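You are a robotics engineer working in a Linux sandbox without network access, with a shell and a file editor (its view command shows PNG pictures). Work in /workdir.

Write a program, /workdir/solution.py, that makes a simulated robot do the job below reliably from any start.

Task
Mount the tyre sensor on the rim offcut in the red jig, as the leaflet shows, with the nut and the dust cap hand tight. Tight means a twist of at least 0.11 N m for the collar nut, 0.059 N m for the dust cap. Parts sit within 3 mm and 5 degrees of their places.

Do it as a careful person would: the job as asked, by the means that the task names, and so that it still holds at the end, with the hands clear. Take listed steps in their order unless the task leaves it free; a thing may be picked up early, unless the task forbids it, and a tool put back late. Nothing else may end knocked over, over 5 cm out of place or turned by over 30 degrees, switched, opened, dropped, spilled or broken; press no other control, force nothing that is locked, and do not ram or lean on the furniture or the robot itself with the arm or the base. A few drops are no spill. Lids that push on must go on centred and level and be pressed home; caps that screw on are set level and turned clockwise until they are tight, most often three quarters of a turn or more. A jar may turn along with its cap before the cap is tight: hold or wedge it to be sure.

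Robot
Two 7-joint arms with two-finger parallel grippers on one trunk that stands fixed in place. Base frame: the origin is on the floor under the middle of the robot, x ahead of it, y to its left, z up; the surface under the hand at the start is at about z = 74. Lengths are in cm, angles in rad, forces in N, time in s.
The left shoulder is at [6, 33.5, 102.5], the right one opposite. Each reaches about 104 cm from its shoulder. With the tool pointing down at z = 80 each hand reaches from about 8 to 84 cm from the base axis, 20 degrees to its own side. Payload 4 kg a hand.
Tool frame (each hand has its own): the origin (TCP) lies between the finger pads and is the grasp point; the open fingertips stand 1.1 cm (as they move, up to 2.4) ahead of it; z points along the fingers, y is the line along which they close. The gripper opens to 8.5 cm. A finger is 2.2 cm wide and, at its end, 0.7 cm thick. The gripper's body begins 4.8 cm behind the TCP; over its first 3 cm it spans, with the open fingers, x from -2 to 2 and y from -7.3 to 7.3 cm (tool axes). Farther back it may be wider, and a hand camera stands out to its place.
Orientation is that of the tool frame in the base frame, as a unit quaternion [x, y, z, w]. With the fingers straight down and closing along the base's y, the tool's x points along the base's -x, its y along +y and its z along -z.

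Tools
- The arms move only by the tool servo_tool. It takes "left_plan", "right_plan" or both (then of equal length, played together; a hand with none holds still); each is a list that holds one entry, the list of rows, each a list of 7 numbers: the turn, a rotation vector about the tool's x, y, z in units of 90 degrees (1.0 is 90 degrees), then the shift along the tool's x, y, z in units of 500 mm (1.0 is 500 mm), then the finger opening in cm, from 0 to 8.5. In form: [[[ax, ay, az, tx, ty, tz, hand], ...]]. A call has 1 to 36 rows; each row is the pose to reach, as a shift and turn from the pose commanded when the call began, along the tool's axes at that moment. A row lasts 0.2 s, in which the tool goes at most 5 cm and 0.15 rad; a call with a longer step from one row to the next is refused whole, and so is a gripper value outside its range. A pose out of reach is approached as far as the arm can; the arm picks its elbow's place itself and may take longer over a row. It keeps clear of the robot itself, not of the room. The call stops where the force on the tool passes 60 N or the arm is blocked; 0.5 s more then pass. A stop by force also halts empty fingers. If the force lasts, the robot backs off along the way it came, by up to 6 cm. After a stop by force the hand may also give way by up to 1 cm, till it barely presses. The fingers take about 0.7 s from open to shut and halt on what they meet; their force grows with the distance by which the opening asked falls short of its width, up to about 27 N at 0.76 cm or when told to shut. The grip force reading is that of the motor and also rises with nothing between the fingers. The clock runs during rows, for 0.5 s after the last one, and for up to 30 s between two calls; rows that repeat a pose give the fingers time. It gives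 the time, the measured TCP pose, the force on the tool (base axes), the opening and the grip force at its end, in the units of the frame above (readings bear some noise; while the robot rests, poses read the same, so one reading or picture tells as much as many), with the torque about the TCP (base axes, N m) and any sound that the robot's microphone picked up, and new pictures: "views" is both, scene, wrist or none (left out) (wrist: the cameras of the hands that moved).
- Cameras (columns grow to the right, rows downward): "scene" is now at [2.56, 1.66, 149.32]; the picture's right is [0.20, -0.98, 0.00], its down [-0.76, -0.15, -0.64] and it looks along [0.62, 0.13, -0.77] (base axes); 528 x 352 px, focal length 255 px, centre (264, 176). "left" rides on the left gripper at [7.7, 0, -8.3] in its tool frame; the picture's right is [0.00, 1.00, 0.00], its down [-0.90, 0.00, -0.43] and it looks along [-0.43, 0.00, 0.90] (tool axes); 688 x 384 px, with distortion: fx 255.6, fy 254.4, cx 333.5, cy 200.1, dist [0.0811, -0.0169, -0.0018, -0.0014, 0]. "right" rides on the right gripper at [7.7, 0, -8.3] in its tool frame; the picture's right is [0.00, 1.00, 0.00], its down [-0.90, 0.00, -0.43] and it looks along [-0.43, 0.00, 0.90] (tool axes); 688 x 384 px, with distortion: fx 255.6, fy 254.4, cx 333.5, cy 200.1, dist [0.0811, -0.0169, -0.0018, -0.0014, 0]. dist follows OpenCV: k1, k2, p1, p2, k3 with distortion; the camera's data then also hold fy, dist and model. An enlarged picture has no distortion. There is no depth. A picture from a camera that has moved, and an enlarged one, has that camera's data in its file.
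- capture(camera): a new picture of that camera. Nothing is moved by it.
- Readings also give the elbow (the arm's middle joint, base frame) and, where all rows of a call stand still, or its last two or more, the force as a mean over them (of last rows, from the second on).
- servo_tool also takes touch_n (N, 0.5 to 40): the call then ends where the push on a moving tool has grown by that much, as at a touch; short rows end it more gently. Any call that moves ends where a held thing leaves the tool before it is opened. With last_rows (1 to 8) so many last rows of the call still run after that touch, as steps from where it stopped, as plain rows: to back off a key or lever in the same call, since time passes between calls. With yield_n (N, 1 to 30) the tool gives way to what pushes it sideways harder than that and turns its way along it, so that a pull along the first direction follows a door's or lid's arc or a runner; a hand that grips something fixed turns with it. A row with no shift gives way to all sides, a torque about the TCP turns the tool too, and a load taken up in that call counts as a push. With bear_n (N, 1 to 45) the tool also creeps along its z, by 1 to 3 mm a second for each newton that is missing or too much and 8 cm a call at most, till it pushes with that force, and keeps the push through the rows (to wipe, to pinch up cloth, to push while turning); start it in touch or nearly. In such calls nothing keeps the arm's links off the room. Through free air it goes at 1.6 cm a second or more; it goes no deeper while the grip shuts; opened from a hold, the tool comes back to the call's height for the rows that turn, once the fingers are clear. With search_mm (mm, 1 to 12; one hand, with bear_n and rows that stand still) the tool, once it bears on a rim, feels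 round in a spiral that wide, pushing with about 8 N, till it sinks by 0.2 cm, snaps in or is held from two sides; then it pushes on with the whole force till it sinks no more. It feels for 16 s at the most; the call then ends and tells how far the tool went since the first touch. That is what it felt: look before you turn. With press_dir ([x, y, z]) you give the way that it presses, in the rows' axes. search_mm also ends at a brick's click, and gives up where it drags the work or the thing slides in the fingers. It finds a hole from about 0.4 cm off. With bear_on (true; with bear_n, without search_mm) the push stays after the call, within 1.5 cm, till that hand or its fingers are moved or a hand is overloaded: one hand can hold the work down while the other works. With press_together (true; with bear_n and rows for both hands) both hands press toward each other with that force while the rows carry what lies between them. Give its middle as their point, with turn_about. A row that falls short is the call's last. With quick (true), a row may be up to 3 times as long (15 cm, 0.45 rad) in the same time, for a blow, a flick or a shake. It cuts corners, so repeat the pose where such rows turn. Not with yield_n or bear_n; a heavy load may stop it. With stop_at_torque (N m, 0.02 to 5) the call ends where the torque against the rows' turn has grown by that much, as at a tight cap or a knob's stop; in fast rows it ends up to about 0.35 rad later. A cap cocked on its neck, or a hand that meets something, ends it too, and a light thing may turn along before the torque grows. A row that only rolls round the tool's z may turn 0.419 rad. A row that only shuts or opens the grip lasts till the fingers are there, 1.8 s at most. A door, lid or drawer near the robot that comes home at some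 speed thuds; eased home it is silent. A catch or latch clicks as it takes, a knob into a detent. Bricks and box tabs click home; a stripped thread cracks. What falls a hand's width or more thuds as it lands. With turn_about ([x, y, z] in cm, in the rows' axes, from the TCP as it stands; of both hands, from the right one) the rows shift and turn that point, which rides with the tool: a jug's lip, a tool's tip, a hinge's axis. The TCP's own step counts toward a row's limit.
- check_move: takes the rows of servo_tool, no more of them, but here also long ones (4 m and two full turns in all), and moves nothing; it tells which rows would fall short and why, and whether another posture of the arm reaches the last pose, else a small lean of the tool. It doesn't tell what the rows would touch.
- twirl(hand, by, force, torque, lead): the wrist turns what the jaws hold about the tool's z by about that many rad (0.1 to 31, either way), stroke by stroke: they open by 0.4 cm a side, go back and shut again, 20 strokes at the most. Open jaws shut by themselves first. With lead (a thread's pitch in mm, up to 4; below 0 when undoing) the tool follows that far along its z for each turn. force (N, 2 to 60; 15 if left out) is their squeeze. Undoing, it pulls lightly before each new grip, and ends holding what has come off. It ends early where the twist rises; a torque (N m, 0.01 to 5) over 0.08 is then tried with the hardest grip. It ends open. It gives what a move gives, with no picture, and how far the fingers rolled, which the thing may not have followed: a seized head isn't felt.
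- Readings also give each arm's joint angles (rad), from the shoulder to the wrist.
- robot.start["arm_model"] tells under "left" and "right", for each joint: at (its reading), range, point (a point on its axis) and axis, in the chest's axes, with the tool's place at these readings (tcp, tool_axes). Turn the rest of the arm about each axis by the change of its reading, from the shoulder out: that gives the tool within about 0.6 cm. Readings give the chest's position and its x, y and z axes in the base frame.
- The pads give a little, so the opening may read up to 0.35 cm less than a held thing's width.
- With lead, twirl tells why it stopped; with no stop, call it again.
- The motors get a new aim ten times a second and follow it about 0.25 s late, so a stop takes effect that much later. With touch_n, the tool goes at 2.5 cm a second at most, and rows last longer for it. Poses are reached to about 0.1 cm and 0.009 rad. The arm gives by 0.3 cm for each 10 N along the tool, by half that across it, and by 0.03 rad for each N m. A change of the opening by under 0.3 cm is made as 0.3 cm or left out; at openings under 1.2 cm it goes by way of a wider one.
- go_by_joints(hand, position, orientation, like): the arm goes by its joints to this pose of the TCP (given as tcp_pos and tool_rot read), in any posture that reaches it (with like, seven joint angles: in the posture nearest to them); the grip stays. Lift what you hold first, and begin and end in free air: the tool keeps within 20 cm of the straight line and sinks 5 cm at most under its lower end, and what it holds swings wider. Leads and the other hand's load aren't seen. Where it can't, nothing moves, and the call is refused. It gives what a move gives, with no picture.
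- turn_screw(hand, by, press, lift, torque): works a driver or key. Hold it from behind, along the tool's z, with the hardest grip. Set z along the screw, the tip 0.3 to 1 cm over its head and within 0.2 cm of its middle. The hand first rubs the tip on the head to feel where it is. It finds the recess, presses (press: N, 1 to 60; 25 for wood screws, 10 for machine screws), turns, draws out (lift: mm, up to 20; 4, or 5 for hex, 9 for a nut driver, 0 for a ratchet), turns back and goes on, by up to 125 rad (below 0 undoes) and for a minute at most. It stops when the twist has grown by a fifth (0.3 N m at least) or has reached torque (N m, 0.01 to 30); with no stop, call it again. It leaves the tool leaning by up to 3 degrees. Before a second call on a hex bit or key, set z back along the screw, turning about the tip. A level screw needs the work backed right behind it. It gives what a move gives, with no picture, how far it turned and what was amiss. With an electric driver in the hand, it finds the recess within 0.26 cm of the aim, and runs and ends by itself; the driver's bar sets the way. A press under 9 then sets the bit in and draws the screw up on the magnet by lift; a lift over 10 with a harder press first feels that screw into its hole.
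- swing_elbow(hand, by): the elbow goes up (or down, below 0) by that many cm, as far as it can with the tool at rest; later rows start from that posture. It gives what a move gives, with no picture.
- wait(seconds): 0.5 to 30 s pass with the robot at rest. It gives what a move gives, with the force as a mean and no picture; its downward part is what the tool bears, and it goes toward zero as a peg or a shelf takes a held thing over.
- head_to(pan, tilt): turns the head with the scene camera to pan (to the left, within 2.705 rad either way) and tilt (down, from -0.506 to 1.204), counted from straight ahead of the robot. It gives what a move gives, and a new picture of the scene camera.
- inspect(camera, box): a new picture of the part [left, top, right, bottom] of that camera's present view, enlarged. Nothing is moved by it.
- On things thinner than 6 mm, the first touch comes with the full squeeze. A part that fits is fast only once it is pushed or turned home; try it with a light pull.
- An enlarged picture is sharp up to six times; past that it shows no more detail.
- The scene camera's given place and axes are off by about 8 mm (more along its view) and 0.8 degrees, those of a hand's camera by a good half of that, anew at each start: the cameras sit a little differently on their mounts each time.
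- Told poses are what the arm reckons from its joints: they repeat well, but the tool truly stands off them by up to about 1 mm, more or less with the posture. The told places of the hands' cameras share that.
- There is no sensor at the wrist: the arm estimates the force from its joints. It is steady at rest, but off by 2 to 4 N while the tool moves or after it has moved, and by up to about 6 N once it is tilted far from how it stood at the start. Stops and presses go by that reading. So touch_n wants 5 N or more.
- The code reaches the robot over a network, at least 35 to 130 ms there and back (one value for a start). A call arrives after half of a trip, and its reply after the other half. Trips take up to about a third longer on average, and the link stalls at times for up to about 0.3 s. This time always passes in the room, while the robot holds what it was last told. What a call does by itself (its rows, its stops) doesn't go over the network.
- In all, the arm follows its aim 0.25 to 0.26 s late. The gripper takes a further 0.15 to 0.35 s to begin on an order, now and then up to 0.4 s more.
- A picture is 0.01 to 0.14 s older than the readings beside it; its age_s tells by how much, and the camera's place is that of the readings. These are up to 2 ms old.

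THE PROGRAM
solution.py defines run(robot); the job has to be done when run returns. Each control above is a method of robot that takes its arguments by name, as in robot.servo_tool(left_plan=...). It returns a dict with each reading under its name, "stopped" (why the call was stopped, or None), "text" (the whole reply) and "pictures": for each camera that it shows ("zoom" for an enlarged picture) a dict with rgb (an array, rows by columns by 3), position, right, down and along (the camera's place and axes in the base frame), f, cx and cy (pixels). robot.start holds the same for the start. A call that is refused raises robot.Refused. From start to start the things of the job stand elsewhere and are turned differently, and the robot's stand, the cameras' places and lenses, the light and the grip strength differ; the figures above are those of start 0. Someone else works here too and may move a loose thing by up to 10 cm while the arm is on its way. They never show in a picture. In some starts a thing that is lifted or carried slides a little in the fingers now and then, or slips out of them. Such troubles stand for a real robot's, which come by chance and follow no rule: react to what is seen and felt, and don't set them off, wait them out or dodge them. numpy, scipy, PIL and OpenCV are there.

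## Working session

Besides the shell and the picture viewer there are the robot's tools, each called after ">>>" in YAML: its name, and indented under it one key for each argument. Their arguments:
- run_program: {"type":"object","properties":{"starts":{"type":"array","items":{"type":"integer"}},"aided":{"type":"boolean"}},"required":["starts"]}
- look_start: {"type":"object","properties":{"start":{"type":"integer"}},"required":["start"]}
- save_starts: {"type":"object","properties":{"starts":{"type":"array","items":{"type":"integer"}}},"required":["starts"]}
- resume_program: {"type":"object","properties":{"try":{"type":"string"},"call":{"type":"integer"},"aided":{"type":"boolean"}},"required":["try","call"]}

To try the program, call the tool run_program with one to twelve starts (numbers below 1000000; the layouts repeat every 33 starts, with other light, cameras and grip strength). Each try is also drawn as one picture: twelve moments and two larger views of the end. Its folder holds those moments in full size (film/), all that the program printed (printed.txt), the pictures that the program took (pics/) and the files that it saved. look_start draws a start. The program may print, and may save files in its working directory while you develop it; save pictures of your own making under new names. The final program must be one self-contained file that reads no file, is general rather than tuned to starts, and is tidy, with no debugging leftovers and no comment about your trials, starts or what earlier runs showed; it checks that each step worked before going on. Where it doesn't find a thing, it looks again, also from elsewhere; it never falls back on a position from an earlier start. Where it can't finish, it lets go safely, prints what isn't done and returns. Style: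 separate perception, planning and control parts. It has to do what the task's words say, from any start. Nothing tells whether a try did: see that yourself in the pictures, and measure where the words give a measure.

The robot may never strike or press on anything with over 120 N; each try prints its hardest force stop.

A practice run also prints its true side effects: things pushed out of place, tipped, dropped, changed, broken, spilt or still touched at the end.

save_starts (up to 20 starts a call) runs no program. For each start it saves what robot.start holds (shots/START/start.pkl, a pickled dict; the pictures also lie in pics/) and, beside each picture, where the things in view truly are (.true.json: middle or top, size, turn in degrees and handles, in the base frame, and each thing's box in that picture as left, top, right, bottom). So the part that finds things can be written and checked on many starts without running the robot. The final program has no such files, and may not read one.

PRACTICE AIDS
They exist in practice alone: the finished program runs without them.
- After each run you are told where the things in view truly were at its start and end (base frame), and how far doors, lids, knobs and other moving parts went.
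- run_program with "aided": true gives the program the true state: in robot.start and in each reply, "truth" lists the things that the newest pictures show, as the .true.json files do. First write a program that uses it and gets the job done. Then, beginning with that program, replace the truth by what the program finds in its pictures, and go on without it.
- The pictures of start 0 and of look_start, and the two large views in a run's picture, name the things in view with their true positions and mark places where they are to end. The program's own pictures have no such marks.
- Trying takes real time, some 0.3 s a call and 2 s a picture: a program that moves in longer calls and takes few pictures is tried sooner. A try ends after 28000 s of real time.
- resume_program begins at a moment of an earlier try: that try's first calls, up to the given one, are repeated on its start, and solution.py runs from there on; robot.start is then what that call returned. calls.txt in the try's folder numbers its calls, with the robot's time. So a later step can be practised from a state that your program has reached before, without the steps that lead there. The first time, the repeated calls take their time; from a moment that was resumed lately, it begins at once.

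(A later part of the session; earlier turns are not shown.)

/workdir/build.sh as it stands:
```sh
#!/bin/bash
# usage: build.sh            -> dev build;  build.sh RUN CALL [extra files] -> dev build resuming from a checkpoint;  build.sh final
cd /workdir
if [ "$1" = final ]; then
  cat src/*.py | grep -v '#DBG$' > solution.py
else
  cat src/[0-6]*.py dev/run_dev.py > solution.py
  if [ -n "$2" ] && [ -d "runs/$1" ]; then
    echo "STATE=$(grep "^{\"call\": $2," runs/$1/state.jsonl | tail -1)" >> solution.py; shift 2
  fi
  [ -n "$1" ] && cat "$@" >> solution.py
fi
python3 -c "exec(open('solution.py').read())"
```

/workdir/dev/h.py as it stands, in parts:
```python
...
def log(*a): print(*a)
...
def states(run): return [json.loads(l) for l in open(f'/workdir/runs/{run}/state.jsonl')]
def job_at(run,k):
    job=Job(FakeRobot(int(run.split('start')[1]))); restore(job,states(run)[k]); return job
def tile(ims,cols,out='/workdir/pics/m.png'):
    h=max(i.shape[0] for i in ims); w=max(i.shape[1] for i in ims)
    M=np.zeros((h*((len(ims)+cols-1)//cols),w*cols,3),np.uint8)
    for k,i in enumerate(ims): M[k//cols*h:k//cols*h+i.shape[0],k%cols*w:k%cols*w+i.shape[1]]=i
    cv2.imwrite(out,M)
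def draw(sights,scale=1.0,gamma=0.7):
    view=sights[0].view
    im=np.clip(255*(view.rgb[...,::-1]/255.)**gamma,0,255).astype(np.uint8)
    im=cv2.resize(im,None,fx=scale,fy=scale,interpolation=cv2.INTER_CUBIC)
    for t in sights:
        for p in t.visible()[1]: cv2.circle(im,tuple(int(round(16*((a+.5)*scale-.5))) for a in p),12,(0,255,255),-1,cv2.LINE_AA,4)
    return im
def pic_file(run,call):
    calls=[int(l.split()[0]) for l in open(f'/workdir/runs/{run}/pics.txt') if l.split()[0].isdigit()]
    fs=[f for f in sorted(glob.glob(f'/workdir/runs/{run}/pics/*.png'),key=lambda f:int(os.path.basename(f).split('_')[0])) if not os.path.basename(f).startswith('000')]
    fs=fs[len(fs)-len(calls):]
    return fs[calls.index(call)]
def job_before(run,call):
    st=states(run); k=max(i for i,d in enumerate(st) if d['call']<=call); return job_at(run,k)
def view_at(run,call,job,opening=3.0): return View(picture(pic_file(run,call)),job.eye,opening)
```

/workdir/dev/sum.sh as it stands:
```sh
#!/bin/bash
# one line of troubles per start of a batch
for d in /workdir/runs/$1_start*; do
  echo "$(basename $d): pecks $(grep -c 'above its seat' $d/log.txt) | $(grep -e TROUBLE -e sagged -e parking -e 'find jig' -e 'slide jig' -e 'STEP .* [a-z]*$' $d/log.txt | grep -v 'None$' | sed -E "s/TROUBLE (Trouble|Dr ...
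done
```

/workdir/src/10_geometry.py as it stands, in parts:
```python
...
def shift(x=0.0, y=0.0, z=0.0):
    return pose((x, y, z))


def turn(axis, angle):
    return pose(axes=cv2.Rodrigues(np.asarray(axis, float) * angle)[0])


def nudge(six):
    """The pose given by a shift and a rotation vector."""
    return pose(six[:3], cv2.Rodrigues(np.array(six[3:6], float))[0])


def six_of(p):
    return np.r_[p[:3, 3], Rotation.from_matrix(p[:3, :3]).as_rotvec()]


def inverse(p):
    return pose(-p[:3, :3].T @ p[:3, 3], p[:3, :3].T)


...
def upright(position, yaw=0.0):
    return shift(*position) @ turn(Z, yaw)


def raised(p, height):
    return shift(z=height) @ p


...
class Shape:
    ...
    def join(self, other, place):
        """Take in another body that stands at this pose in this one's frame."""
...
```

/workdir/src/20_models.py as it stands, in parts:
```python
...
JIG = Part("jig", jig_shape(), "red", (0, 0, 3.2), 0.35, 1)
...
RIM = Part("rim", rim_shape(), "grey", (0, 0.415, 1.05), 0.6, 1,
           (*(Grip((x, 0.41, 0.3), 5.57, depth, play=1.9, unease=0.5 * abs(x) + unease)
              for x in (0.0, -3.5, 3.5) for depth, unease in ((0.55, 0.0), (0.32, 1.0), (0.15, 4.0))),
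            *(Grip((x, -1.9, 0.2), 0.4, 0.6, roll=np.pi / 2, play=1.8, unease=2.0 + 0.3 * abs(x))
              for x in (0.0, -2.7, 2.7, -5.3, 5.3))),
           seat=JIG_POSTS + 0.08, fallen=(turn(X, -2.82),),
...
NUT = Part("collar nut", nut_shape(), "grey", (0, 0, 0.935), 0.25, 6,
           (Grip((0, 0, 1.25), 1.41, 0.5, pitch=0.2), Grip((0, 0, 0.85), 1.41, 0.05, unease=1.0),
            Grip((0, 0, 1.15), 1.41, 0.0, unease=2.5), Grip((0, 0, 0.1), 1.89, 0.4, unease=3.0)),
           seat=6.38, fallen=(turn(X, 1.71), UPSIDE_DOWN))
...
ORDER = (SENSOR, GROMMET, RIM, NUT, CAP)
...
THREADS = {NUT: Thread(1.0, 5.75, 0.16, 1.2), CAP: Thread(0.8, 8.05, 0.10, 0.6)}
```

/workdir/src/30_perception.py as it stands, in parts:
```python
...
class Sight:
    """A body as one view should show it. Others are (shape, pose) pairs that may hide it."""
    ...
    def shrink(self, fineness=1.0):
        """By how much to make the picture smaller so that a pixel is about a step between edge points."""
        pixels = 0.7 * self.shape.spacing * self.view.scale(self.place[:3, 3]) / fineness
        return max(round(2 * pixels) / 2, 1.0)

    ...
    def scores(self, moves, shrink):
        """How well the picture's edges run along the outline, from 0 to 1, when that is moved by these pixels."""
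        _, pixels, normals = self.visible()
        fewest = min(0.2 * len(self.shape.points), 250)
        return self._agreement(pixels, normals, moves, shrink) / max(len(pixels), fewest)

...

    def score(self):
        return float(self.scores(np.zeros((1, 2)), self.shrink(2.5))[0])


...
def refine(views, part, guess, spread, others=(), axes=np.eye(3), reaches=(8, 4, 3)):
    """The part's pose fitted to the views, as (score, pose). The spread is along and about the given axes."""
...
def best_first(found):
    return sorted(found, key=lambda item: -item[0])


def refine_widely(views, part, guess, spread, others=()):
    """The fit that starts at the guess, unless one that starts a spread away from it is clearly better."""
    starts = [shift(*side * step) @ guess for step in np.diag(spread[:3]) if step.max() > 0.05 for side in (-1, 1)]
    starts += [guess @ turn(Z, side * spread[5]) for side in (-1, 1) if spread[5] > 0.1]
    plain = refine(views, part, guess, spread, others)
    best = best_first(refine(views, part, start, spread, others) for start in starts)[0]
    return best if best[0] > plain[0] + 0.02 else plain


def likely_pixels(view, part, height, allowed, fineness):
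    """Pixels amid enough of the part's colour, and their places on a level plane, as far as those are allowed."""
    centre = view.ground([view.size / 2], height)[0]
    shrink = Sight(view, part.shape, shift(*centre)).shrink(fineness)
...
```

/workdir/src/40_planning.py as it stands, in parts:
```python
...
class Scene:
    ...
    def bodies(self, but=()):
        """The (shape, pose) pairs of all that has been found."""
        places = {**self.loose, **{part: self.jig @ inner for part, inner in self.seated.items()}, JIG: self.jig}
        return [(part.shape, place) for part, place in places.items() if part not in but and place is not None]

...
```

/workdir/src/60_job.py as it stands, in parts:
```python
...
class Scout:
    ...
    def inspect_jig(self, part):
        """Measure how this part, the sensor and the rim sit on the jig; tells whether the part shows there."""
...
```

>>> run_program:
  starts: [68,69,70,71,72,73,74,75,76,77,78,79]

```text
start 68: the program ran to its end; ended at 602 s after 196 calls; force stops 0; side effects: none; picture: runs/047_start68/film.png
truly, at the start (base frame, cm): valve jig middle [64.2, 14.7, 78.3], turned -124.0 degrees; upright tyre sensor middle [60.0, 29.0, 78.7], turned -90.0 degrees; sealing grommet middle [68.0, -7.0, 76.3], turned -90.0 degrees; wheel rim offcut middle [70.9, 31.0, 76.9], turned -90.0 degrees; collar nut middle [63.0, -14.0, 76.4], turned -90.0 degrees; dust cap middle [56.2, 3.0, 75.9], turned -47.0 degrees; blue parts board middle [63.0, 9.0, 75.1], turned -90.0 degrees
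truly, at the end (base frame, cm): valve jig middle [64.2, 14.8, 78.3], turned -125.0 degrees; upright tyre sensor middle [64.3, 14.8, 80.5], turned 55.0 degrees; sealing grommet middle [64.3, 14.8, 80.5], turned -16.0 degrees; wheel rim offcut middle [64.6, 14.5, 81.4], turned -125.0 degrees; collar nut middle [64.3, 14.8, 81.8], turned -79.0 degrees; dust cap middle [64.3, 14.8, 83.9], turned -39.0 degrees; blue parts board middle [63.0, 9.0, 75.1], turned -90.0 degrees; valve mount leaflet middle [89.8, 9.0, 87.3], turned -90.0 degrees

start 69: the program ran to its end; ended at 676 s after 236 calls; force stops 0; side effects: none; picture: runs/047_start69/film.png
truly, at the start (base frame, cm): valve jig middle [64.7, 4.3, 78.3], turned -99.0 degrees; upright tyre sensor middle [65.0, 33.8, 78.7], turned -90.0 degrees; sealing grommet middle [73.0, -2.1, 76.3], turned -90.0 degrees; wheel rim offcut middle [75.8, 35.8, 76.9], turned -90.0 degrees; collar nut middle [70.1, -9.0, 76.0], turned -70.0 degrees; dust cap middle [54.4, -3.2, 75.9], turned 162.0 degrees; blue parts board middle [68.0, 13.8, 75.1], turned -90.0 degrees
truly, at the end (base frame, cm): valve jig middle [64.8, 4.3, 78.3], turned -99.0 degrees; upright tyre sensor middle [64.8, 4.3, 80.5], turned -100.0 degrees; sealing grommet middle [64.8, 4.3, 80.5], turned -139.0 degrees; wheel rim offcut middle [65.2, 4.2, 81.4], turned -99.0 degrees; collar nut middle [64.8, 4.3, 81.8], turned -159.0 degrees; dust cap middle [64.8, 4.3, 83.9], turned 166.0 degrees; blue parts board middle [68.0, 13.8, 75.1], turned -90.0 degrees; valve mount leaflet middle [94.8, 14.0, 87.3], turned -90.0 degrees

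start 70: the program ran to its end; ended at 585 s after 189 calls; force stops 0; side effects: none; picture: runs/047_start70/film.png
truly, at the start (base frame, cm): valve jig middle [67.1, 15.0, 78.3], turned -99.0 degrees; upright tyre sensor middle [60.0, 29.0, 78.7], turned -90.0 degrees; sealing grommet middle [68.0, -7.0, 76.3], turned -90.0 degrees; wheel rim offcut middle [70.9, 31.0, 76.9], turned -90.0 degrees; collar nut middle [72.0, -14.2, 76.0], turned 94.0 degrees; dust cap middle [49.9, 0.9, 75.9], turned -79.0 degrees; blue parts board middle [63.0, 9.0, 75.1], turned -90.0 degrees
truly, at the end (base frame, cm): valve jig middle [67.1, 15.0, 78.3], turned -99.0 degrees; upright tyre sensor middle [67.1, 15.1, 80.5], turned -100.0 degrees; sealing grommet middle [67.1, 15.0, 80.5], turned -123.0 degrees; wheel rim offcut middle [67.5, 14.9, 81.4], turned -100.0 degrees; collar nut middle [67.1, 15.1, 81.8], turned 93.0 degrees; dust cap middle [67.1, 15.0, 83.9], turned -58.0 degrees; blue parts board middle [63.0, 9.0, 75.1], turned -90.0 degrees; valve mount leaflet middle [89.8, 9.0, 87.3], turned -90.0 degrees

start 71: the program ran to its end; ended at 577 s after 185 calls; force stops 0; side effects: none; picture: runs/047_start71/film.png
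truly, at the start (base frame, cm): valve jig middle [69.2, 10.4, 78.3], turned -56.0 degrees; upright tyre sensor middle [65.0, 34.0, 78.7], turned -90.0 degrees; sealing grommet middle [73.0, -2.0, 76.3], turned -90.0 degrees; wheel rim offcut middle [75.9, 36.0, 76.9], turned -90.0 degrees; collar nut middle [68.0, -9.0, 76.4], turned -90.0 degrees; dust cap middle [52.7, -0.6, 75.9], turned -17.0 degrees
truly, at the end (base frame, cm): valve jig middle [69.2, 10.4, 78.3], turned -56.0 degrees; upright tyre sensor middle [69.2, 10.5, 80.5], turned -56.0 degrees; sealing grommet middle [69.2, 10.5, 80.5], turned -100.0 degrees; wheel rim offcut middle [69.5, 10.7, 81.4], turned -56.0 degrees; collar nut middle [69.2, 10.5, 81.8], turned -90.0 degrees; dust cap middle [69.2, 10.5, 83.9], turned -14.0 degrees; blue parts board middle [68.0, 14.0, 75.1], turned -90.0 degrees; valve mount leaflet middle [95.1, 15.3, 87.3], turned -91.0 degrees

start 72: the program ran to its end; ended at 608 s after 230 calls; force stops 0; side effects: none; picture: runs/047_start72/film.png
truly, at the start (base frame, cm): valve jig middle [60.5, 11.6, 78.3], turned 61.0 degrees; upright tyre sensor middle [60.0, 29.0, 78.7], turned -90.0 degrees; sealing grommet middle [68.0, -7.0, 76.3], turned -90.0 degrees; wheel rim offcut middle [70.9, 31.0, 76.9], turned -90.0 degrees; collar nut middle [59.5, -4.1, 76.0], turned 151.0 degrees; dust cap middle [48.0, -7.4, 75.9], turned 63.0 degrees; blue parts board middle [63.0, 9.0, 75.1], turned -90.0 degrees
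truly, at the end (base frame, cm): valve jig middle [60.5, 11.6, 78.3], turned 60.0 degrees; upright tyre sensor middle [60.5, 11.7, 80.5], turned -120.0 degrees; wheel rim offcut middle [60.2, 11.8, 81.4], turned 60.0 degrees; collar nut middle [60.5, 11.7, 81.8], turned 166.0 degrees; dust cap middle [60.5, 11.7, 83.9], turned 92.0 degrees; blue parts board middle [63.0, 9.0, 75.1], turned -90.0 degrees; valve mount leaflet middle [89.8, 9.0, 87.3], turned -90.0 degrees

start 73: the program ran to its end; ended at 671 s after 248 calls; force stops 0; side effects: none; picture: runs/047_start73/film.png
truly, at the start (base frame, cm): valve jig middle [69.6, 12.9, 78.3], turned 108.0 degrees; upright tyre sensor middle [60.0, 29.0, 78.7], turned -90.0 degrees; sealing grommet middle [68.0, -7.0, 76.3], turned -90.0 degrees; wheel rim offcut middle [70.9, 31.0, 76.9], turned -90.0 degrees; collar nut middle [63.0, -14.0, 76.4], turned -90.0 degrees; dust cap middle [58.0, 17.7, 75.9], turned 152.0 degrees; blue parts board middle [63.0, 9.0, 75.1], turned -90.0 degrees
truly, at the end (base frame, cm): valve jig middle [69.6, 12.9, 78.3], turned 108.0 degrees; upright tyre sensor middle [69.6, 12.9, 80.5], turned -72.0 degrees; wheel rim offcut middle [69.2, 12.8, 81.4], turned 108.0 degrees; collar nut middle [69.6, 12.9, 81.8], turned -104.0 degrees; dust cap middle [69.5, 12.9, 83.9], turned 162.0 degrees; blue parts board middle [63.0, 9.0, 75.1], turned -90.0 degrees; valve mount leaflet middle [89.8, 9.0, 87.3], turned -90.0 degrees

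start 74: the program ran to its end; ended at 596 s after 190 calls; force stops 0; side effects: none; picture: runs/047_start74/film.png
truly, at the start (base frame, cm): valve jig middle [67.4, 9.8, 78.3], turned -133.0 degrees; upright tyre sensor middle [60.0, 29.0, 78.7], turned -90.0 degrees; sealing grommet middle [68.0, -7.0, 76.3], turned -90.0 degrees; wheel rim offcut middle [70.9, 31.0, 76.9], turned -90.0 degrees; collar nut middle [68.6, -13.2, 76.0], turned 24.0 degrees; dust cap middle [53.9, 25.0, 75.9], turned -2.0 degrees; blue parts board middle [63.0, 9.0, 75.1], turned -90.0 degrees; valve mount leaflet middle [89.8, 9.0, 87.3], turned -90.0 degrees
truly, at the end (base frame, cm): valve jig middle [67.4, 9.8, 78.3], turned -133.0 degrees; upright tyre sensor middle [67.4, 9.8, 80.5], turned 46.0 degrees; sealing grommet middle [67.4, 9.8, 80.5], turned 17.0 degrees; wheel rim offcut middle [67.7, 9.5, 81.4], turned -134.0 degrees; collar nut middle [67.4, 9.8, 81.8], turned 22.0 degrees; dust cap middle [67.4, 9.8, 83.9], turned -15.0 degrees; blue parts board middle [63.0, 9.0, 75.1], turned -90.0 degrees; valve mount leaflet middle [89.8, 9.0, 87.3], turned -90.0 degrees

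start 75: the program ran to its end; ended at 585 s after 191 calls; force stops 0; side effects: none; picture: runs/047_start75/film.png
truly, at the start (base frame, cm): valve jig middle [61.5, 12.6, 78.3], turned -119.0 degrees; upright tyre sensor middle [60.0, 29.0, 78.7], turned -90.0 degrees; sealing grommet middle [68.0, -7.0, 76.3], turned -90.0 degrees; wheel rim offcut middle [70.9, 31.0, 76.9], turned -90.0 degrees; collar nut middle [63.0, -14.0, 76.4], turned -90.0 degrees; dust cap middle [54.0, 2.4, 75.9], turned -168.0 degrees; blue parts board middle [63.0, 9.0, 75.1], turned -90.0 degrees; valve mount leaflet middle [89.8, 9.0, 87.3], turned -90.0 degrees
truly, at the end (base frame, cm): valve jig middle [61.5, 12.7, 78.3], turned -119.0 degrees; upright tyre sensor middle [61.5, 12.7, 80.5], turned -120.0 degrees; sealing grommet middle [61.6, 12.7, 80.5], turned -162.0 degrees; wheel rim offcut middle [61.9, 12.5, 81.4], turned -119.0 degrees; collar nut middle [61.5, 12.7, 81.8], turned -98.0 degrees; dust cap middle [61.5, 12.7, 83.9], turned -154.0 degrees; blue parts board middle [63.0, 9.0, 75.1], turned -90.0 degrees; valve mount leaflet middle [89.8, 9.0, 87.3], turned -90.0 degrees

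start 76: the program ran to its end; ended at 713 s after 215 calls; force stops 0; side effects: none; picture: runs/047_start76/film.png
truly, at the start (base frame, cm): valve jig middle [69.9, 4.7, 78.3], turned 152.0 degrees; upright tyre sensor middle [60.0, 24.0, 78.7], turned -90.0 degrees; sealing grommet middle [68.0, -12.0, 76.3], turned -90.0 degrees; wheel rim offcut middle [70.9, 26.0, 76.9], turned -90.0 degrees; collar nut middle [59.2, -15.3, 76.0], turned -40.0 degrees; dust cap middle [47.3, -15.1, 75.9], turned -40.0 degrees; blue parts board middle [63.0, 4.0, 75.1], turned -90.0 degrees; valve mount leaflet middle [89.8, 4.0, 87.3], turned -90.0 degrees
truly, at the end (base frame, cm): valve jig middle [69.9, 4.7, 78.3], turned 152.0 degrees; upright tyre sensor middle [70.0, 4.7, 80.5], turned -29.0 degrees; sealing grommet middle [70.0, 4.7, 80.5], turned -69.0 degrees; wheel rim offcut middle [69.7, 4.3, 81.4], turned 152.0 degrees; collar nut middle [70.0, 4.7, 81.8], turned -55.0 degrees; dust cap middle [70.0, 4.7, 83.9], turned -8.0 degrees; blue parts board middle [63.0, 4.0, 75.1], turned -90.0 degrees; valve mount leaflet middle [89.8, 4.0, 87.3], turned -90.0 degrees

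start 77: the program ran to its end; ended at 608 s after 195 calls; force stops 0; side effects: none; picture: runs/047_start77/film.png
truly, at the start (base frame, cm): valve jig middle [66.3, 11.1, 78.3], turned 57.0 degrees; upright tyre sensor middle [60.0, 29.0, 78.7], turned -90.0 degrees; sealing grommet middle [68.0, -7.0, 76.3], turned -90.0 degrees; wheel rim offcut middle [70.9, 31.0, 76.9], turned -90.0 degrees; collar nut middle [59.3, -12.4, 76.0], turned 61.0 degrees; dust cap middle [55.0, 22.6, 75.9], turned 16.0 degrees; blue parts board middle [63.0, 9.0, 75.1], turned -90.0 degrees
truly, at the end (base frame, cm): valve jig middle [66.3, 11.1, 78.3], turned 57.0 degrees; upright tyre sensor middle [66.3, 11.1, 80.5], turned 56.0 degrees; sealing grommet middle [66.3, 11.1, 80.5], turned 11.0 degrees; wheel rim offcut middle [66.0, 11.4, 81.4], turned 56.0 degrees; collar nut middle [66.3, 11.1, 81.8], turned 30.0 degrees; dust cap middle [66.3, 11.1, 83.9], turned 11.0 degrees; blue parts board middle [63.0, 9.0, 75.1], turned -90.0 degrees; valve mount leaflet middle [89.8, 9.0, 87.3], turned -90.0 degrees

start 78: the program ran to its end; ended at 626 s after 204 calls; force stops 0; side effects: none; picture: runs/047_start78/film.png
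truly, at the start (base frame, cm): valve jig middle [70.3, -0.7, 78.3], turned -113.0 degrees; upright tyre sensor middle [65.0, 19.0, 78.7], turned -90.0 degrees; sealing grommet middle [73.0, -17.0, 76.3], turned -90.0 degrees; wheel rim offcut middle [75.9, 21.0, 76.9], turned -90.0 degrees; collar nut middle [66.0, -23.1, 76.0], turned 83.0 degrees; dust cap middle [62.7, 9.1, 75.9], turned -77.0 degrees; blue parts board middle [68.0, -1.0, 75.1], turned -90.0 degrees
truly, at the end (base frame, cm): valve jig middle [68.7, 0.6, 78.3], turned -106.0 degrees; upright tyre sensor middle [68.7, 0.6, 80.5], turned -107.0 degrees; sealing grommet middle [68.8, 0.6, 80.5], turned -139.0 degrees; wheel rim offcut middle [69.2, 0.5, 81.4], turned -107.0 degrees; collar nut middle [68.7, 0.6, 81.8], turned -16.0 degrees; dust cap middle [68.7, 0.6, 83.9], turned -94.0 degrees; blue parts board middle [68.0, -1.0, 75.1], turned -90.0 degrees; valve mount leaflet middle [94.8, -1.0, 87.3], turned -90.0 degrees

start 79: the program ran to its end; ended at 614 s after 206 calls; force stops 0; side effects: none; picture: runs/047_start79/film.png
truly, at the start (base frame, cm): valve jig middle [72.1, 3.9, 78.3], turned 121.0 degrees; upright tyre sensor middle [60.0, 29.0, 78.7], turned -90.0 degrees; sealing grommet middle [68.0, -7.0, 76.3], turned -90.0 degrees; wheel rim offcut middle [70.9, 31.0, 76.9], turned -90.0 degrees; collar nut middle [63.0, -14.0, 76.4], turned -90.0 degrees; dust cap middle [52.4, 17.0, 75.9], turned -63.0 degrees; blue parts board middle [63.0, 9.0, 75.1], turned -90.0 degrees
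truly, at the end (base frame, cm): valve jig middle [70.5, 4.6, 78.3], turned 122.0 degrees; upright tyre sensor middle [70.5, 4.5, 80.5], turned -58.0 degrees; sealing grommet middle [70.5, 4.5, 80.5], turned -102.0 degrees; wheel rim offcut middle [70.2, 4.3, 81.4], turned 122.0 degrees; collar nut middle [70.5, 4.5, 81.8], turned -99.0 degrees; dust cap middle [70.5, 4.5, 83.9], turned -61.0 degrees; blue parts board middle [63.0, 9.0, 75.1], turned -90.0 degrees; valve mount leaflet middle [89.8, 9.0, 87.3], turned -90.0 degrees
```

```bash
cd /workdir && dev/sum.sh 047
```

```text
047_start68: pecks 5 |  58 ('the fingers did not close on the grommet') 1.37 ;
047_start69: pecks 5 |  37 sagged 0.7 ; 93 ('slip') 1.43 ;128 ('the rim does not sit in its place') 7.52 ;141 ('the rim does not sit in its place') 8.51 ;
047_start70: pecks 5 | 
047_start71: pecks 5 | 
047_start72: pecks 8 | 117 ('the collar nut moved') 2.87 ;
047_start73: pecks 10 |  85 ('slip') 4.53 ;183 ('the dust cap moved') 2.83 ;
047_start74: pecks 5 | 
047_start75: pecks 7 | 
047_start76: pecks 5 |  85 ('slip') 0.0 ;104 ('slip') 0.0 ;
047_start77: pecks 7 | 
047_start78: pecks 5 |  21 slide jig ; 32 find jig ; 32 slide jig ;
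047_start79: pecks 9 |  21 slide jig ;
```

```bash
cd /workdir && sed -n '/^ 93/,/fit the rim/p' runs/047_start69/log.txt | grep -v -e slack -e lowered -e held | cut -c1-170; echo; sed -n '/slide jig/,/taking sensor/p' runs/047_start78/log.txt | cut -c1-150; echo; sed -n '/taking grommet/,/TROUBLE/p' runs/047_start68/log.txt | head -8 | cut -c1-150
```

```text
 93 TROUBLE Dropped('a part slipped out of the fingers') 1.43 [65.18  4.19 89.76]
 95 CHECKPOINT
 99   flat rim [(0, 0.0, array([  0.   ,   0.   , -75.277,   0.   ,   0.   ,   0.   ]))]
 99   leaning rim [(0, 0.0, array([  0.   ,   0.   , -75.277,   0.   ,   0.   ,   0.   ])), (-90, -0.04, array([64.611,  2.719,  1.86 , -2.313, -1.98 ,  0.015]))]
101 candidate rim 0.91 [53.81   5.849 75.213  0.015 -0.016 -1.676]
105   flat rim [(374, 0.9, array([53.871,  5.888,  0.064,  0.004, -0.002, -1.675]))]
106   jig 0.78 [-0.005 -0.018  0.003  0.     0.    -0.004]
106 taking rim 1 [53.867  5.887 75.277 -0.    -0.    -1.675] [54.275  5.844 77.255  0.    -0.     1.467]
108   pre-grasp 0.86 [-0.063  0.035  0.004  0.     0.     0.001]
110   gripped 5.57 [-0.03  -0.031 -0.022 -0.    -0.003  0.002] [-1.  -0.7 -0.6]
111 placing rim 0.11 [65.22   4.254 82.606  0.003 -0.     1.416]
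114   jig 0.7 [-0.004  0.01  -0.005  0.     0.     0.003]
120   part above its seat by -0.02 [-0.028  0.018]
128   inspect jig 0.43 [ 0.015 -0.001 -0.     0.     0.    -0.001]
128   check rim 0.89 [ 0.056  0.158  5.646  0.048 -0.001 -0.001]
128   check sensor 0.58 [ 0.017  0.015  1.823  0.005 -0.001  3.141]
128 TROUBLE Trouble('the rim does not sit in its place') 7.52 [63.82  4.08 91.75]
130 CHECKPOINT
134   flat rim [(332, 0.88, array([64.815,  4.256,  5.361, -0.006,  0.01 , -1.723]))]
135   jig 0.61 [ 0.006 -0.008 -0.     0.     0.    -0.   ]
141   inspect jig 0.41 [-0.041  0.     0.001  0.     0.     0.   ]
141   check rim 0.88 [ 0.034  0.157  5.626  0.048  0.005 -0.002]
141   check sensor 0.58 [ 0.074  0.002  1.829 -0.001  0.003  3.141]
141 TROUBLE Trouble('the rim does not sit in its place') 8.51 [63.79  4.1  91.73]
143 CHECKPOINT
147   flat rim [(329, 0.87, array([64.814,  4.263,  5.34 , -0.013,  0.018, -1.722]))]
148   jig 0.68 [ 0.021 -0.004  0.002  0.     0.    -0.   ]
154   inspect jig 0.42 [0.006 0.009 0.001 0.    0.    0.   ]
154   check rim 0.9 [ 0.048  0.067  5.337 -0.02  -0.004 -0.   ]
154   check sensor 0.62 [ 0.049 -0.003  1.823 -0.001  0.002  3.141]
154 STEP fit the rim None

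 21 slide jig [-0.231 -2.558  0.     0.     0.     0.   ] Grip(point=(-5.1, 0, 4.5), width=1.6, depth=0.6, spin=1.5707963267948966, roll=0.0, pitch=0.
 24   jig 0.72 [ 0.005 -0.008  0.     0.     0.    -0.   ]
 25   lowered -0.04 [ 0.3 -0.2  0.6]
 26   gripped 1.6 [0.039 0.018 0.03  0.    0.002 0.   ] [ 0.2 -1.7  0.5]
 27       slack 12 [ 0.397 -0.159  0.075  0.002  0.014 -0.024] [10.4 -5.7 -1.3] 
 28       slack 5 [ 0.386 -0.155  0.084  0.003  0.012 -0.025] [ 1.5 -1.7 -0.5] 
 30   jig 0.49 [-0.046  0.137 -0.003  0.     0.     0.055]
 32 find jig [(0.54, array([68.938,  0.466, 75.264,  0.01 ,  0.01 , -1.878]))]
 32 CHECKPOINT
 32 slide jig [-0.151 -0.843  0.     0.     0.     0.   ] Grip(point=(-5.1, 0, 4.5), width=3.58, depth=0.6, spin=0.0, roll=0.0, pitch=0.0, play=1.4, s
 33       slack 18 [ 0.053  0.045  0.107 -0.002 -0.001 -0.002] [ 0.5 -0.5 -0.7] 
 35   jig 0.78 [ 0.039 -0.002  0.006  0.     0.    -0.005]
 36   lowered 0.01 [ 0.6 -0.6  0.5]
 37   gripped 3.59 [-0.003 -0.02  -0.015  0.002 -0.003 -0.001] [ 2.4 -1.1  0.3]
 38       slack 5 [ 0.018 -0.424 -0.065  0.012  0.004 -0.018] [10.7 -7.  -0.7] 
 39       slack 5 [ 0.022 -0.478 -0.035  0.005  0.004 -0.023] [ 0.7 -0.9 -1.2] 
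 41   jig 0.75 [ 0.031 -0.002  0.006  0.     0.     0.028]
 41 CHECKPOINT
 46   flat sensor [(208, 0.75, array([64.992, 19.046,  0.072, -0.007, -0.003,  1.575]))]
 46 taking sensor 0 [64.982 19.05  75.14   0.     0.     1.575] [64.982 19.05  78.888  0.     0.     1.575]

 54 taking grommet 0 [68.013 -6.978 75.941  0.     0.    -0.   ] [67.577 -6.542 78.054 -0.212 -0.212  2.356]
 56   pre-grasp 0.85 [ 0.016  0.031 -0.002  0.     0.     0.   ]
 57   lowered -0.07 [0.6 1.6 0.2]
 58   gripped 1.37 [-0.001  0.072  0.043  0.002 -0.001 -0.001] [-0.4  0.8  0.8]
 58 TROUBLE Trouble('the fingers did not close on the grommet') 1.37 [67.55 -6.57 78.01]
 64 taking grommet 0 [68.048 -6.95  75.974  0.     0.     0.   ] [67.452 -6.791 78.087 -0.078 -0.29   2.88 ]
 66   pre-grasp 0.84 [ 0.004 -0.    -0.003  0.     0.     0.   ]
 67   lowered 0.01 [-1.   1.4 -0.8]
```

```bash
cd /workdir && awk '{print $1}' runs/047_start69/pics.txt | tr '\n' ' ' | sed 's/.* 117 //' | cut -c1-100; cat > dev/q13.py <<'E'
exec(open('/workdir/dev/h.py').read())
run='047_start69'; ims=[]
job=job_before(run,135); sc=job.scene
for calls in ((124,127),(137,140),(150,153)):
    vs=[view_at(run,c,job,7.5) for c in calls]
    for six in ([0.056,0.158,5.646,0.048,-0.001,-0.001],[0.048,0.067,5.337,-0.02,-0.004,0]):
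        s,p=refine(vs,RIM,sc.jig@nudge(np.array(six,float)),(0.05,0.05,0.05,0.01,0.01,0.01),sc.bodies(but=(RIM,)))
        print(calls,round(s,3),six_of(inverse(sc.jig)@p))
        if calls[0]==137: ims+=[draw([Sight(v,RIM.shape,p,(v.hand,*sc.bodies(but=(RIM,))))]) for v in vs]
tile(ims,2)
E
rm -f pics/m.png; OMP_NUM_THREADS=1 timeout 570 python3 -u dev/q13.py
```

```text
124 125 127 128 132 134 135 137 138 140 141 145 147 148 150 151 153 154 156 158 160 165 166 168 169 
(124, 127) 0.892 [ 0.06  0.16  5.66  0.05 -0.   -0.  ]
(124, 127) 0.89 [ 0.05  0.07  5.35 -0.02 -0.   -0.  ]
(137, 140) 0.884 [ 0.    0.15  5.64  0.05  0.   -0.  ]
(137, 140) 0.897 [ 0.05  0.07  5.35 -0.02 -0.   -0.  ]
(150, 153) 0.891 [ 0.04  0.14  5.62  0.05 -0.   -0.  ]
(150, 153) 0.899 [ 0.04  0.06  5.34 -0.02 -0.   -0.  ]
```

View /workdir/pics/m.png

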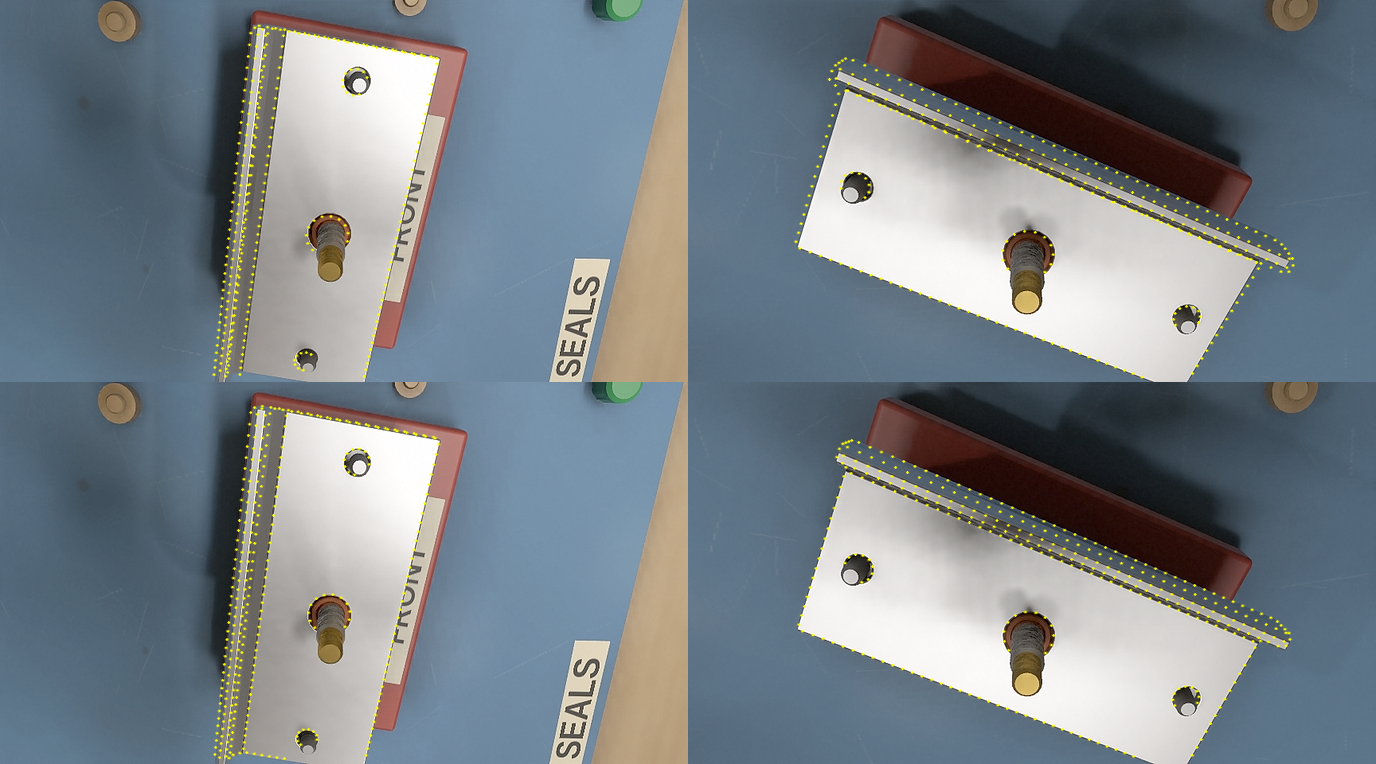

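```bash
cd /workdir && cat > dev/q13.py <<'E'
exec(open('/workdir/dev/h.py').read())
run='047_start69'; ims=[]
job=job_before(run,135); sc=job.scene
def fine(vs,part,p,others,f):
    ss=[Sight(v,part.shape,p,(v.hand,*others)) for v in vs]
    return round(float(np.mean([s.scores(np.zeros((1,2)),s.shrink(f))[0] for s in ss])),3)
for calls in ((124,127),(137,140)):
    vs=[view_at(run,c,job,7.5) for c in calls]; others=sc.bodies(but=(RIM,))
    guess=sc.jig@shift(0,0,5.33); spread=(0.1,0.1,0.15,0.02,0.02,0.01)
    starts=[guess]+[shift(*side * step) @ guess for step in np.diag(spread[:3]) for side in (-1, 1)]
    for st in starts:
        s,p=refine(vs,RIM,st,spread,others)
        print(calls,round(s,3),[fine(vs,RIM,p,others,f) for f in (4,6,9)],six_of(inverse(sc.jig)@p))
E
OMP_NUM_THREADS=1 timeout 570 python3 -u dev/q13.py
```

```text
(124, 127) 0.9 [0.824, 0.756, 0.756] [ 0.06  0.16  5.64  0.05 -0.   -0.  ]
(124, 127) 0.869 [0.803, 0.662, 0.662] [ 0.04  0.02  5.28  0.03  0.   -0.  ]
(124, 127) 0.891 [0.847, 0.829, 0.829] [ 0.05  0.08  5.36 -0.02 -0.   -0.  ]
(124, 127) 0.898 [0.828, 0.76, 0.76] [ 0.06  0.16  5.64  0.05 -0.   -0.  ]
(124, 127) 0.897 [0.826, 0.755, 0.755] [ 0.06  0.16  5.64  0.05 -0.   -0.  ]
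(124, 127) 0.907 [0.833, 0.753, 0.753] [ 0.06  0.15  5.63  0.05 -0.01  0.  ]
(124, 127) 0.894 [0.828, 0.758, 0.758] [ 0.06  0.16  5.65  0.05 -0.   -0.  ]
(137, 140) 0.888 [0.823, 0.745, 0.745] [-0.    0.15  5.62  0.05  0.   -0.  ]
(137, 140) 0.912 [0.833, 0.715, 0.715] [ 0.04  0.11  5.55  0.04 -0.03  0.01]
(137, 140) 0.896 [0.848, 0.822, 0.822] [ 0.05  0.07  5.35 -0.02 -0.   -0.  ]
(137, 140) 0.904 [0.818, 0.747, 0.747] [ 0.03  0.14  5.63  0.05 -0.01 -0.  ]
(137, 140) 0.895 [0.824, 0.744, 0.744] [-0.    0.15  5.62  0.05  0.   -0.  ]
(137, 140) 0.913 [0.828, 0.738, 0.738] [ 0.05  0.13  5.6   0.04 -0.01  0.  ]
(137, 140) 0.888 [0.824, 0.745, 0.745] [-0.    0.15  5.63  0.05  0.   -0.  ]
```

```bash
cd /workdir && python3 - <<'E'
def sub(p,a,b):
    s=open(p).read(); assert s.count(a)==1,(p,a,s.count(a)); open(p,'w').write(s.replace(a,b))
sub('src/30_perception.py','''    def score(self):
        return float(self.scores(np.zeros((1, 2)), self.shrink(2.5))[0])
''','''    def score(self, fineness=2.5):
        return float(self.scores(np.zeros((1, 2)), self.shrink(fineness))[0])
''')
sub('src/30_perception.py','''    """The fit that starts at the guess, unless one that starts a spread away from it is clearly better."""
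    starts = [shift(*side * step) @ guess for step in np.diag(spread[:3]) if step.max() > 0.05 for side in (-1, 1)]
    starts += [guess @ turn(Z, side * spread[5]) for side in (-1, 1) if spread[5] > 0.1]
    plain = refine(views, part, guess, spread, others)
    best = best_first(refine(views, part, start, spread, others) for start in starts)[0]
    return best if best[0] > plain[0] + 0.02 else plain
''','''    """The fit that starts at the guess, unless one that starts a spread away from it is clearly better."""

    def exactness(item):
        sights = [Sight(view, part.shape, item[1], (view.hand, *others)) for view in views]
        return np.mean([sight.score(part.shape.spacing / 0.043) for sight in sights])

    steps = np.diag(spread)[np.multiply(spread, [1] * 3 + [part.radius / 2] * 3) > 0.05]
    plain = refine(views, part, guess, spread, others)
    best = max((refine(views, part, guess @ nudge(step), spread, others) for step in (*steps, *-steps)), key=exactness)
    return best if exactness(best) > exactness(plain) + 0.02 else plain
''')
E
cat > dev/q14.py <<'E'
# re-run the checks on the jig offline from logged pictures
exec(open('/workdir/dev/h.py').read())
import re
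for run in sys.argv[1:]:
    L=open(f'/workdir/runs/{run}/log.txt').read().split('\n'); calls=[int(l.split()[0]) for l in open(f'/workdir/runs/{run}/pics.txt') if l.split()[0].isdigit()]
    for i,l in enumerate(L):
        if 'inspect jig' not in l: continue
        c=int(l.split()[0]); k=calls.index(c); cs=calls[k-3:k+1]
        st=states(run); n=max(j for j,d in enumerate(st) if d['call']<c); part=ORDER[st[n]['step']]
        job=job_at(run,n+1 if n+1<len(st) else n); sc=job.scene
        sc.loose.pop(part,None); sc.seated.pop(part,None)
        seat=inverse(sc.jig)@sc.seat(part); old=[x for x in L[i+1:i+4] if 'check' in x]
        yaw=float(re.findall(r'-?\d+\.\d*',old[0])[-1])
        sc.seated[part]=upright((*seat[:2,3],THREADS[part].home if part in THREADS else part.seat),yaw+(0.3 if part is NUT else 0))
        vs=[view_at(run,x,job,part.grips[0].opening) for x in cs]; wide,close=vs[::2],vs[1::2]; t=time.time()
        s,j=refine_widely(wide,JIG,sc.jig,(0.1,0.1,0.01,0,0,0.02),sc.bodies(but=(JIG,))); d=six_of(inverse(sc.jig)@j)[[0,1,5]]; sc.jig=raised(j,sc.level-j[2,3])
        job.scout.view_jig=lambda:(wide,close); out=[]; keep=log
        globals()['log']=lambda *a:out.append(a); job.scout.inspect_jig(part); globals()['log']=keep
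        print(run[4:],c,round(s,2),d,part.name,out[0][2],out[0][3],'was',' '.join(old[0].split('[')[1].split()[:4]),round(time.time()-t),flush=True)
E
OMP_NUM_THREADS=1 timeout 570 python3 -u dev/q14.py 047_start69 047_start68 047_start72 > /tmp/a.txt & OMP_NUM_THREADS=1 timeout 570 python3 -u dev/q14.py 047_start78 047_start73 047_start76; wait; cat /tmp/a.txt
```

```text
start78 68 0.79 [ 0.  0. -0.] sensor 0.75 [-0.04 -0.02  1.78  0.    0.   -3.14] was -0.036 -0.018 1.777 0.001 2
start78 94 0.8 [ 0.  0. -0.] grommet 0.71 [-0.09 -0.06  4.99 -0.01  0.01  0.78] was -0.086 -0.059 4.994 -0.009 2
start78 121 0.42 [ 0. -0. -0.] rim 0.9 [-0.08 -0.03  5.35 -0.02  0.    0.  ] was -0.075 -0.03 5.349 -0.021 2
start78 165 0.45 [ 0. -0. -0.] collar nut 0.67 [ 0.01 -0.06  5.73  0.    0.02  2.12] was 0.027 -0.042 5.741 -0.002 2
start78 203 0.43 [-0.    0.01 -0.  ] dust cap 0.85 [-0.01 -0.02  8.05 -0.01  0.    1.57] was -0.009 -0.022 8.047 -0.011 1
start73 49 0.8 [-0.  0. -0.] sensor 0.79 [ 0.02 -0.01  1.84 -0.   -0.    0.  ] was 0.017 -0.009 1.836 -0. 1
start73 75 0.78 [-0. -0.  0.] grommet 0.74 [ 0.02  0.    5.03 -0.01 -0.01 -2.36] was 0.019 0.003 5.03 -0.009 2
start73 132 0.57 [-0.  0.  0.] rim 0.93 [ 0.07 -0.02  5.32 -0.03 -0.    0.  ] was 0.067 -0.016 5.321 -0.028 1
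start73 176 0.52 [-0. -0. -0.] collar nut 0.72 [-0.02  0.09  5.74 -0.   -0.01 -2.13] was -0.02 0.086 5.734 -0.005 2
start73 247 0.57 [0.01 0.06 0.  ] dust cap 0.89 [-0.05  0.08  8.01 -0.   -0.   -2.09] was -0.048 0.081 8.015 -0.001 2
start76 48 0.76 [ 0.  0. -0.] sensor 0.71 [-0.03 -0.04  1.75 -0.    0.    0.01] was -0.034 -0.038 1.75 -0.003 1
start76 74 0.76 [ 0.  0. -0.] grommet 0.75 [-0.05 -0.06  5.06  0.01  0.01 -2.36] was -0.054 -0.056 5.061 0.015 2
start76 132 0.42 [-0. -0. -0.] rim 0.85 [ 0.   -0.04  5.38 -0.02  0.    0.  ] was 0.005 -0.033 5.472 0.045 2
start76 177 0.42 [-0. -0. -0.] collar nut 0.68 [ 0.05  0.04  5.81  0.01 -0.   -0.98] was 0.019 0.008 5.785 -0.009 2
start76 214 0.45 [ 0.01 -0.   -0.  ] dust cap 0.85 [-0.04  0.01  8.05  0.    0.   -2.09] was -0.037 0.009 8.053 0.005 2
start69 52 0.8 [-0. -0. -0.] sensor 0.8 [ 0.02  0.05  1.85 -0.   -0.    3.14] was 0.017 0.054 1.85 -0.001 2
start69 79 0.79 [-0.  0. -0.] grommet 0.77 [ 0.04  0.07  5.   -0.01  0.01  1.05] was 0.044 0.074 5.003 -0.011 2
start69 128 0.42 [ 0. -0. -0.] rim 0.89 [ 0.05  0.08  5.36 -0.02 -0.   -0.  ] was 0.056 0.158 5.646 0.048 1
start69 141 0.42 [ 0. -0.  0.] rim 0.89 [ 0.08  0.07  5.35 -0.02 -0.   -0.  ] was 0.034 0.157 5.626 0.048 1
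start69 154 0.42 [0. 0. 0.] rim 0.9 [ 0.05  0.07  5.34 -0.02 -0.   -0.  ] was 0.048 0.067 5.337 -0.02 1
start69 196 0.42 [ 0. -0. -0.] collar nut 0.79 [ 0.01  0.    5.81 -0.   -0.    0.52] was 0.012 0.002 5.814 -0.001 2
start69 235 0.41 [ 0.02 -0.01 -0.  ] dust cap 0.86 [-0.02  0.    8.03 -0.01  0.    1.83] was -0.017 0.001 8.026 -0.005 1
start68 50 0.82 [-0. -0. -0.] sensor 0.71 [-0.05  0.03  1.73 -0.   -0.   -0.01] was -0.061 0.039 1.868 0.001 1
start68 87 0.82 [-0.  0. -0.] grommet 0.75 [-0.09  0.05  5.01 -0.02 -0.02 -2.88] was -0.094 0.051 5.009 -0.019 1
start68 114 0.53 [-0.  0.  0.] rim 0.89 [-0.08  0.07  5.37 -0.01  0.    0.  ] was -0.08 0.072 5.368 -0.013 1
start68 157 0.53 [-0.  0. -0.] collar nut 0.74 [-0.05 -0.    5.82 -0.    0.    2.36] was -0.053 -0.001 5.819 -0.002 3
start68 195 0.51 [-0.02  0.   -0.  ] dust cap 0.73 [-0.06  0.02  8.12 -0.    0.01  2.36] was -0.064 0.021 8.125 -0. 2
start72 48 0.82 [-0. -0. -0.] sensor 0.75 [ 0.02 -0.02  1.71 -0.    0.   -0.01] was 0.025 -0.021 1.712 -0.001 1
start72 73 0.81 [ 0. -0.  0.] grommet 0.71 [ 0.04 -0.07  5.14  0.01  0.01 -2.36] was 0.035 -0.073 5.144 0.005 2
start72 111 0.52 [ 0.01 -0.   -0.  ] rim 0.9 [ 0.06 -0.04  5.4  -0.01 -0.   -0.  ] was 0.067 -0.038 5.395 -0.011 2
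start72 171 0.52 [ 0.  0. -0.] collar nut 0.7 [ 0.04  0.02  5.8  -0.   -0.   -0.77] was 0.043 0.025 5.804 -0.002 2
start72 229 0.5 [ 0.   -0.02  0.  ] dust cap 0.87 [ 0.04  0.07  8.04  0.   -0.   -0.52] was 0.04 0.072 8.037 0.001 2
```

```bash
cd /workdir && ./build.sh
```

```text
(no output)
```

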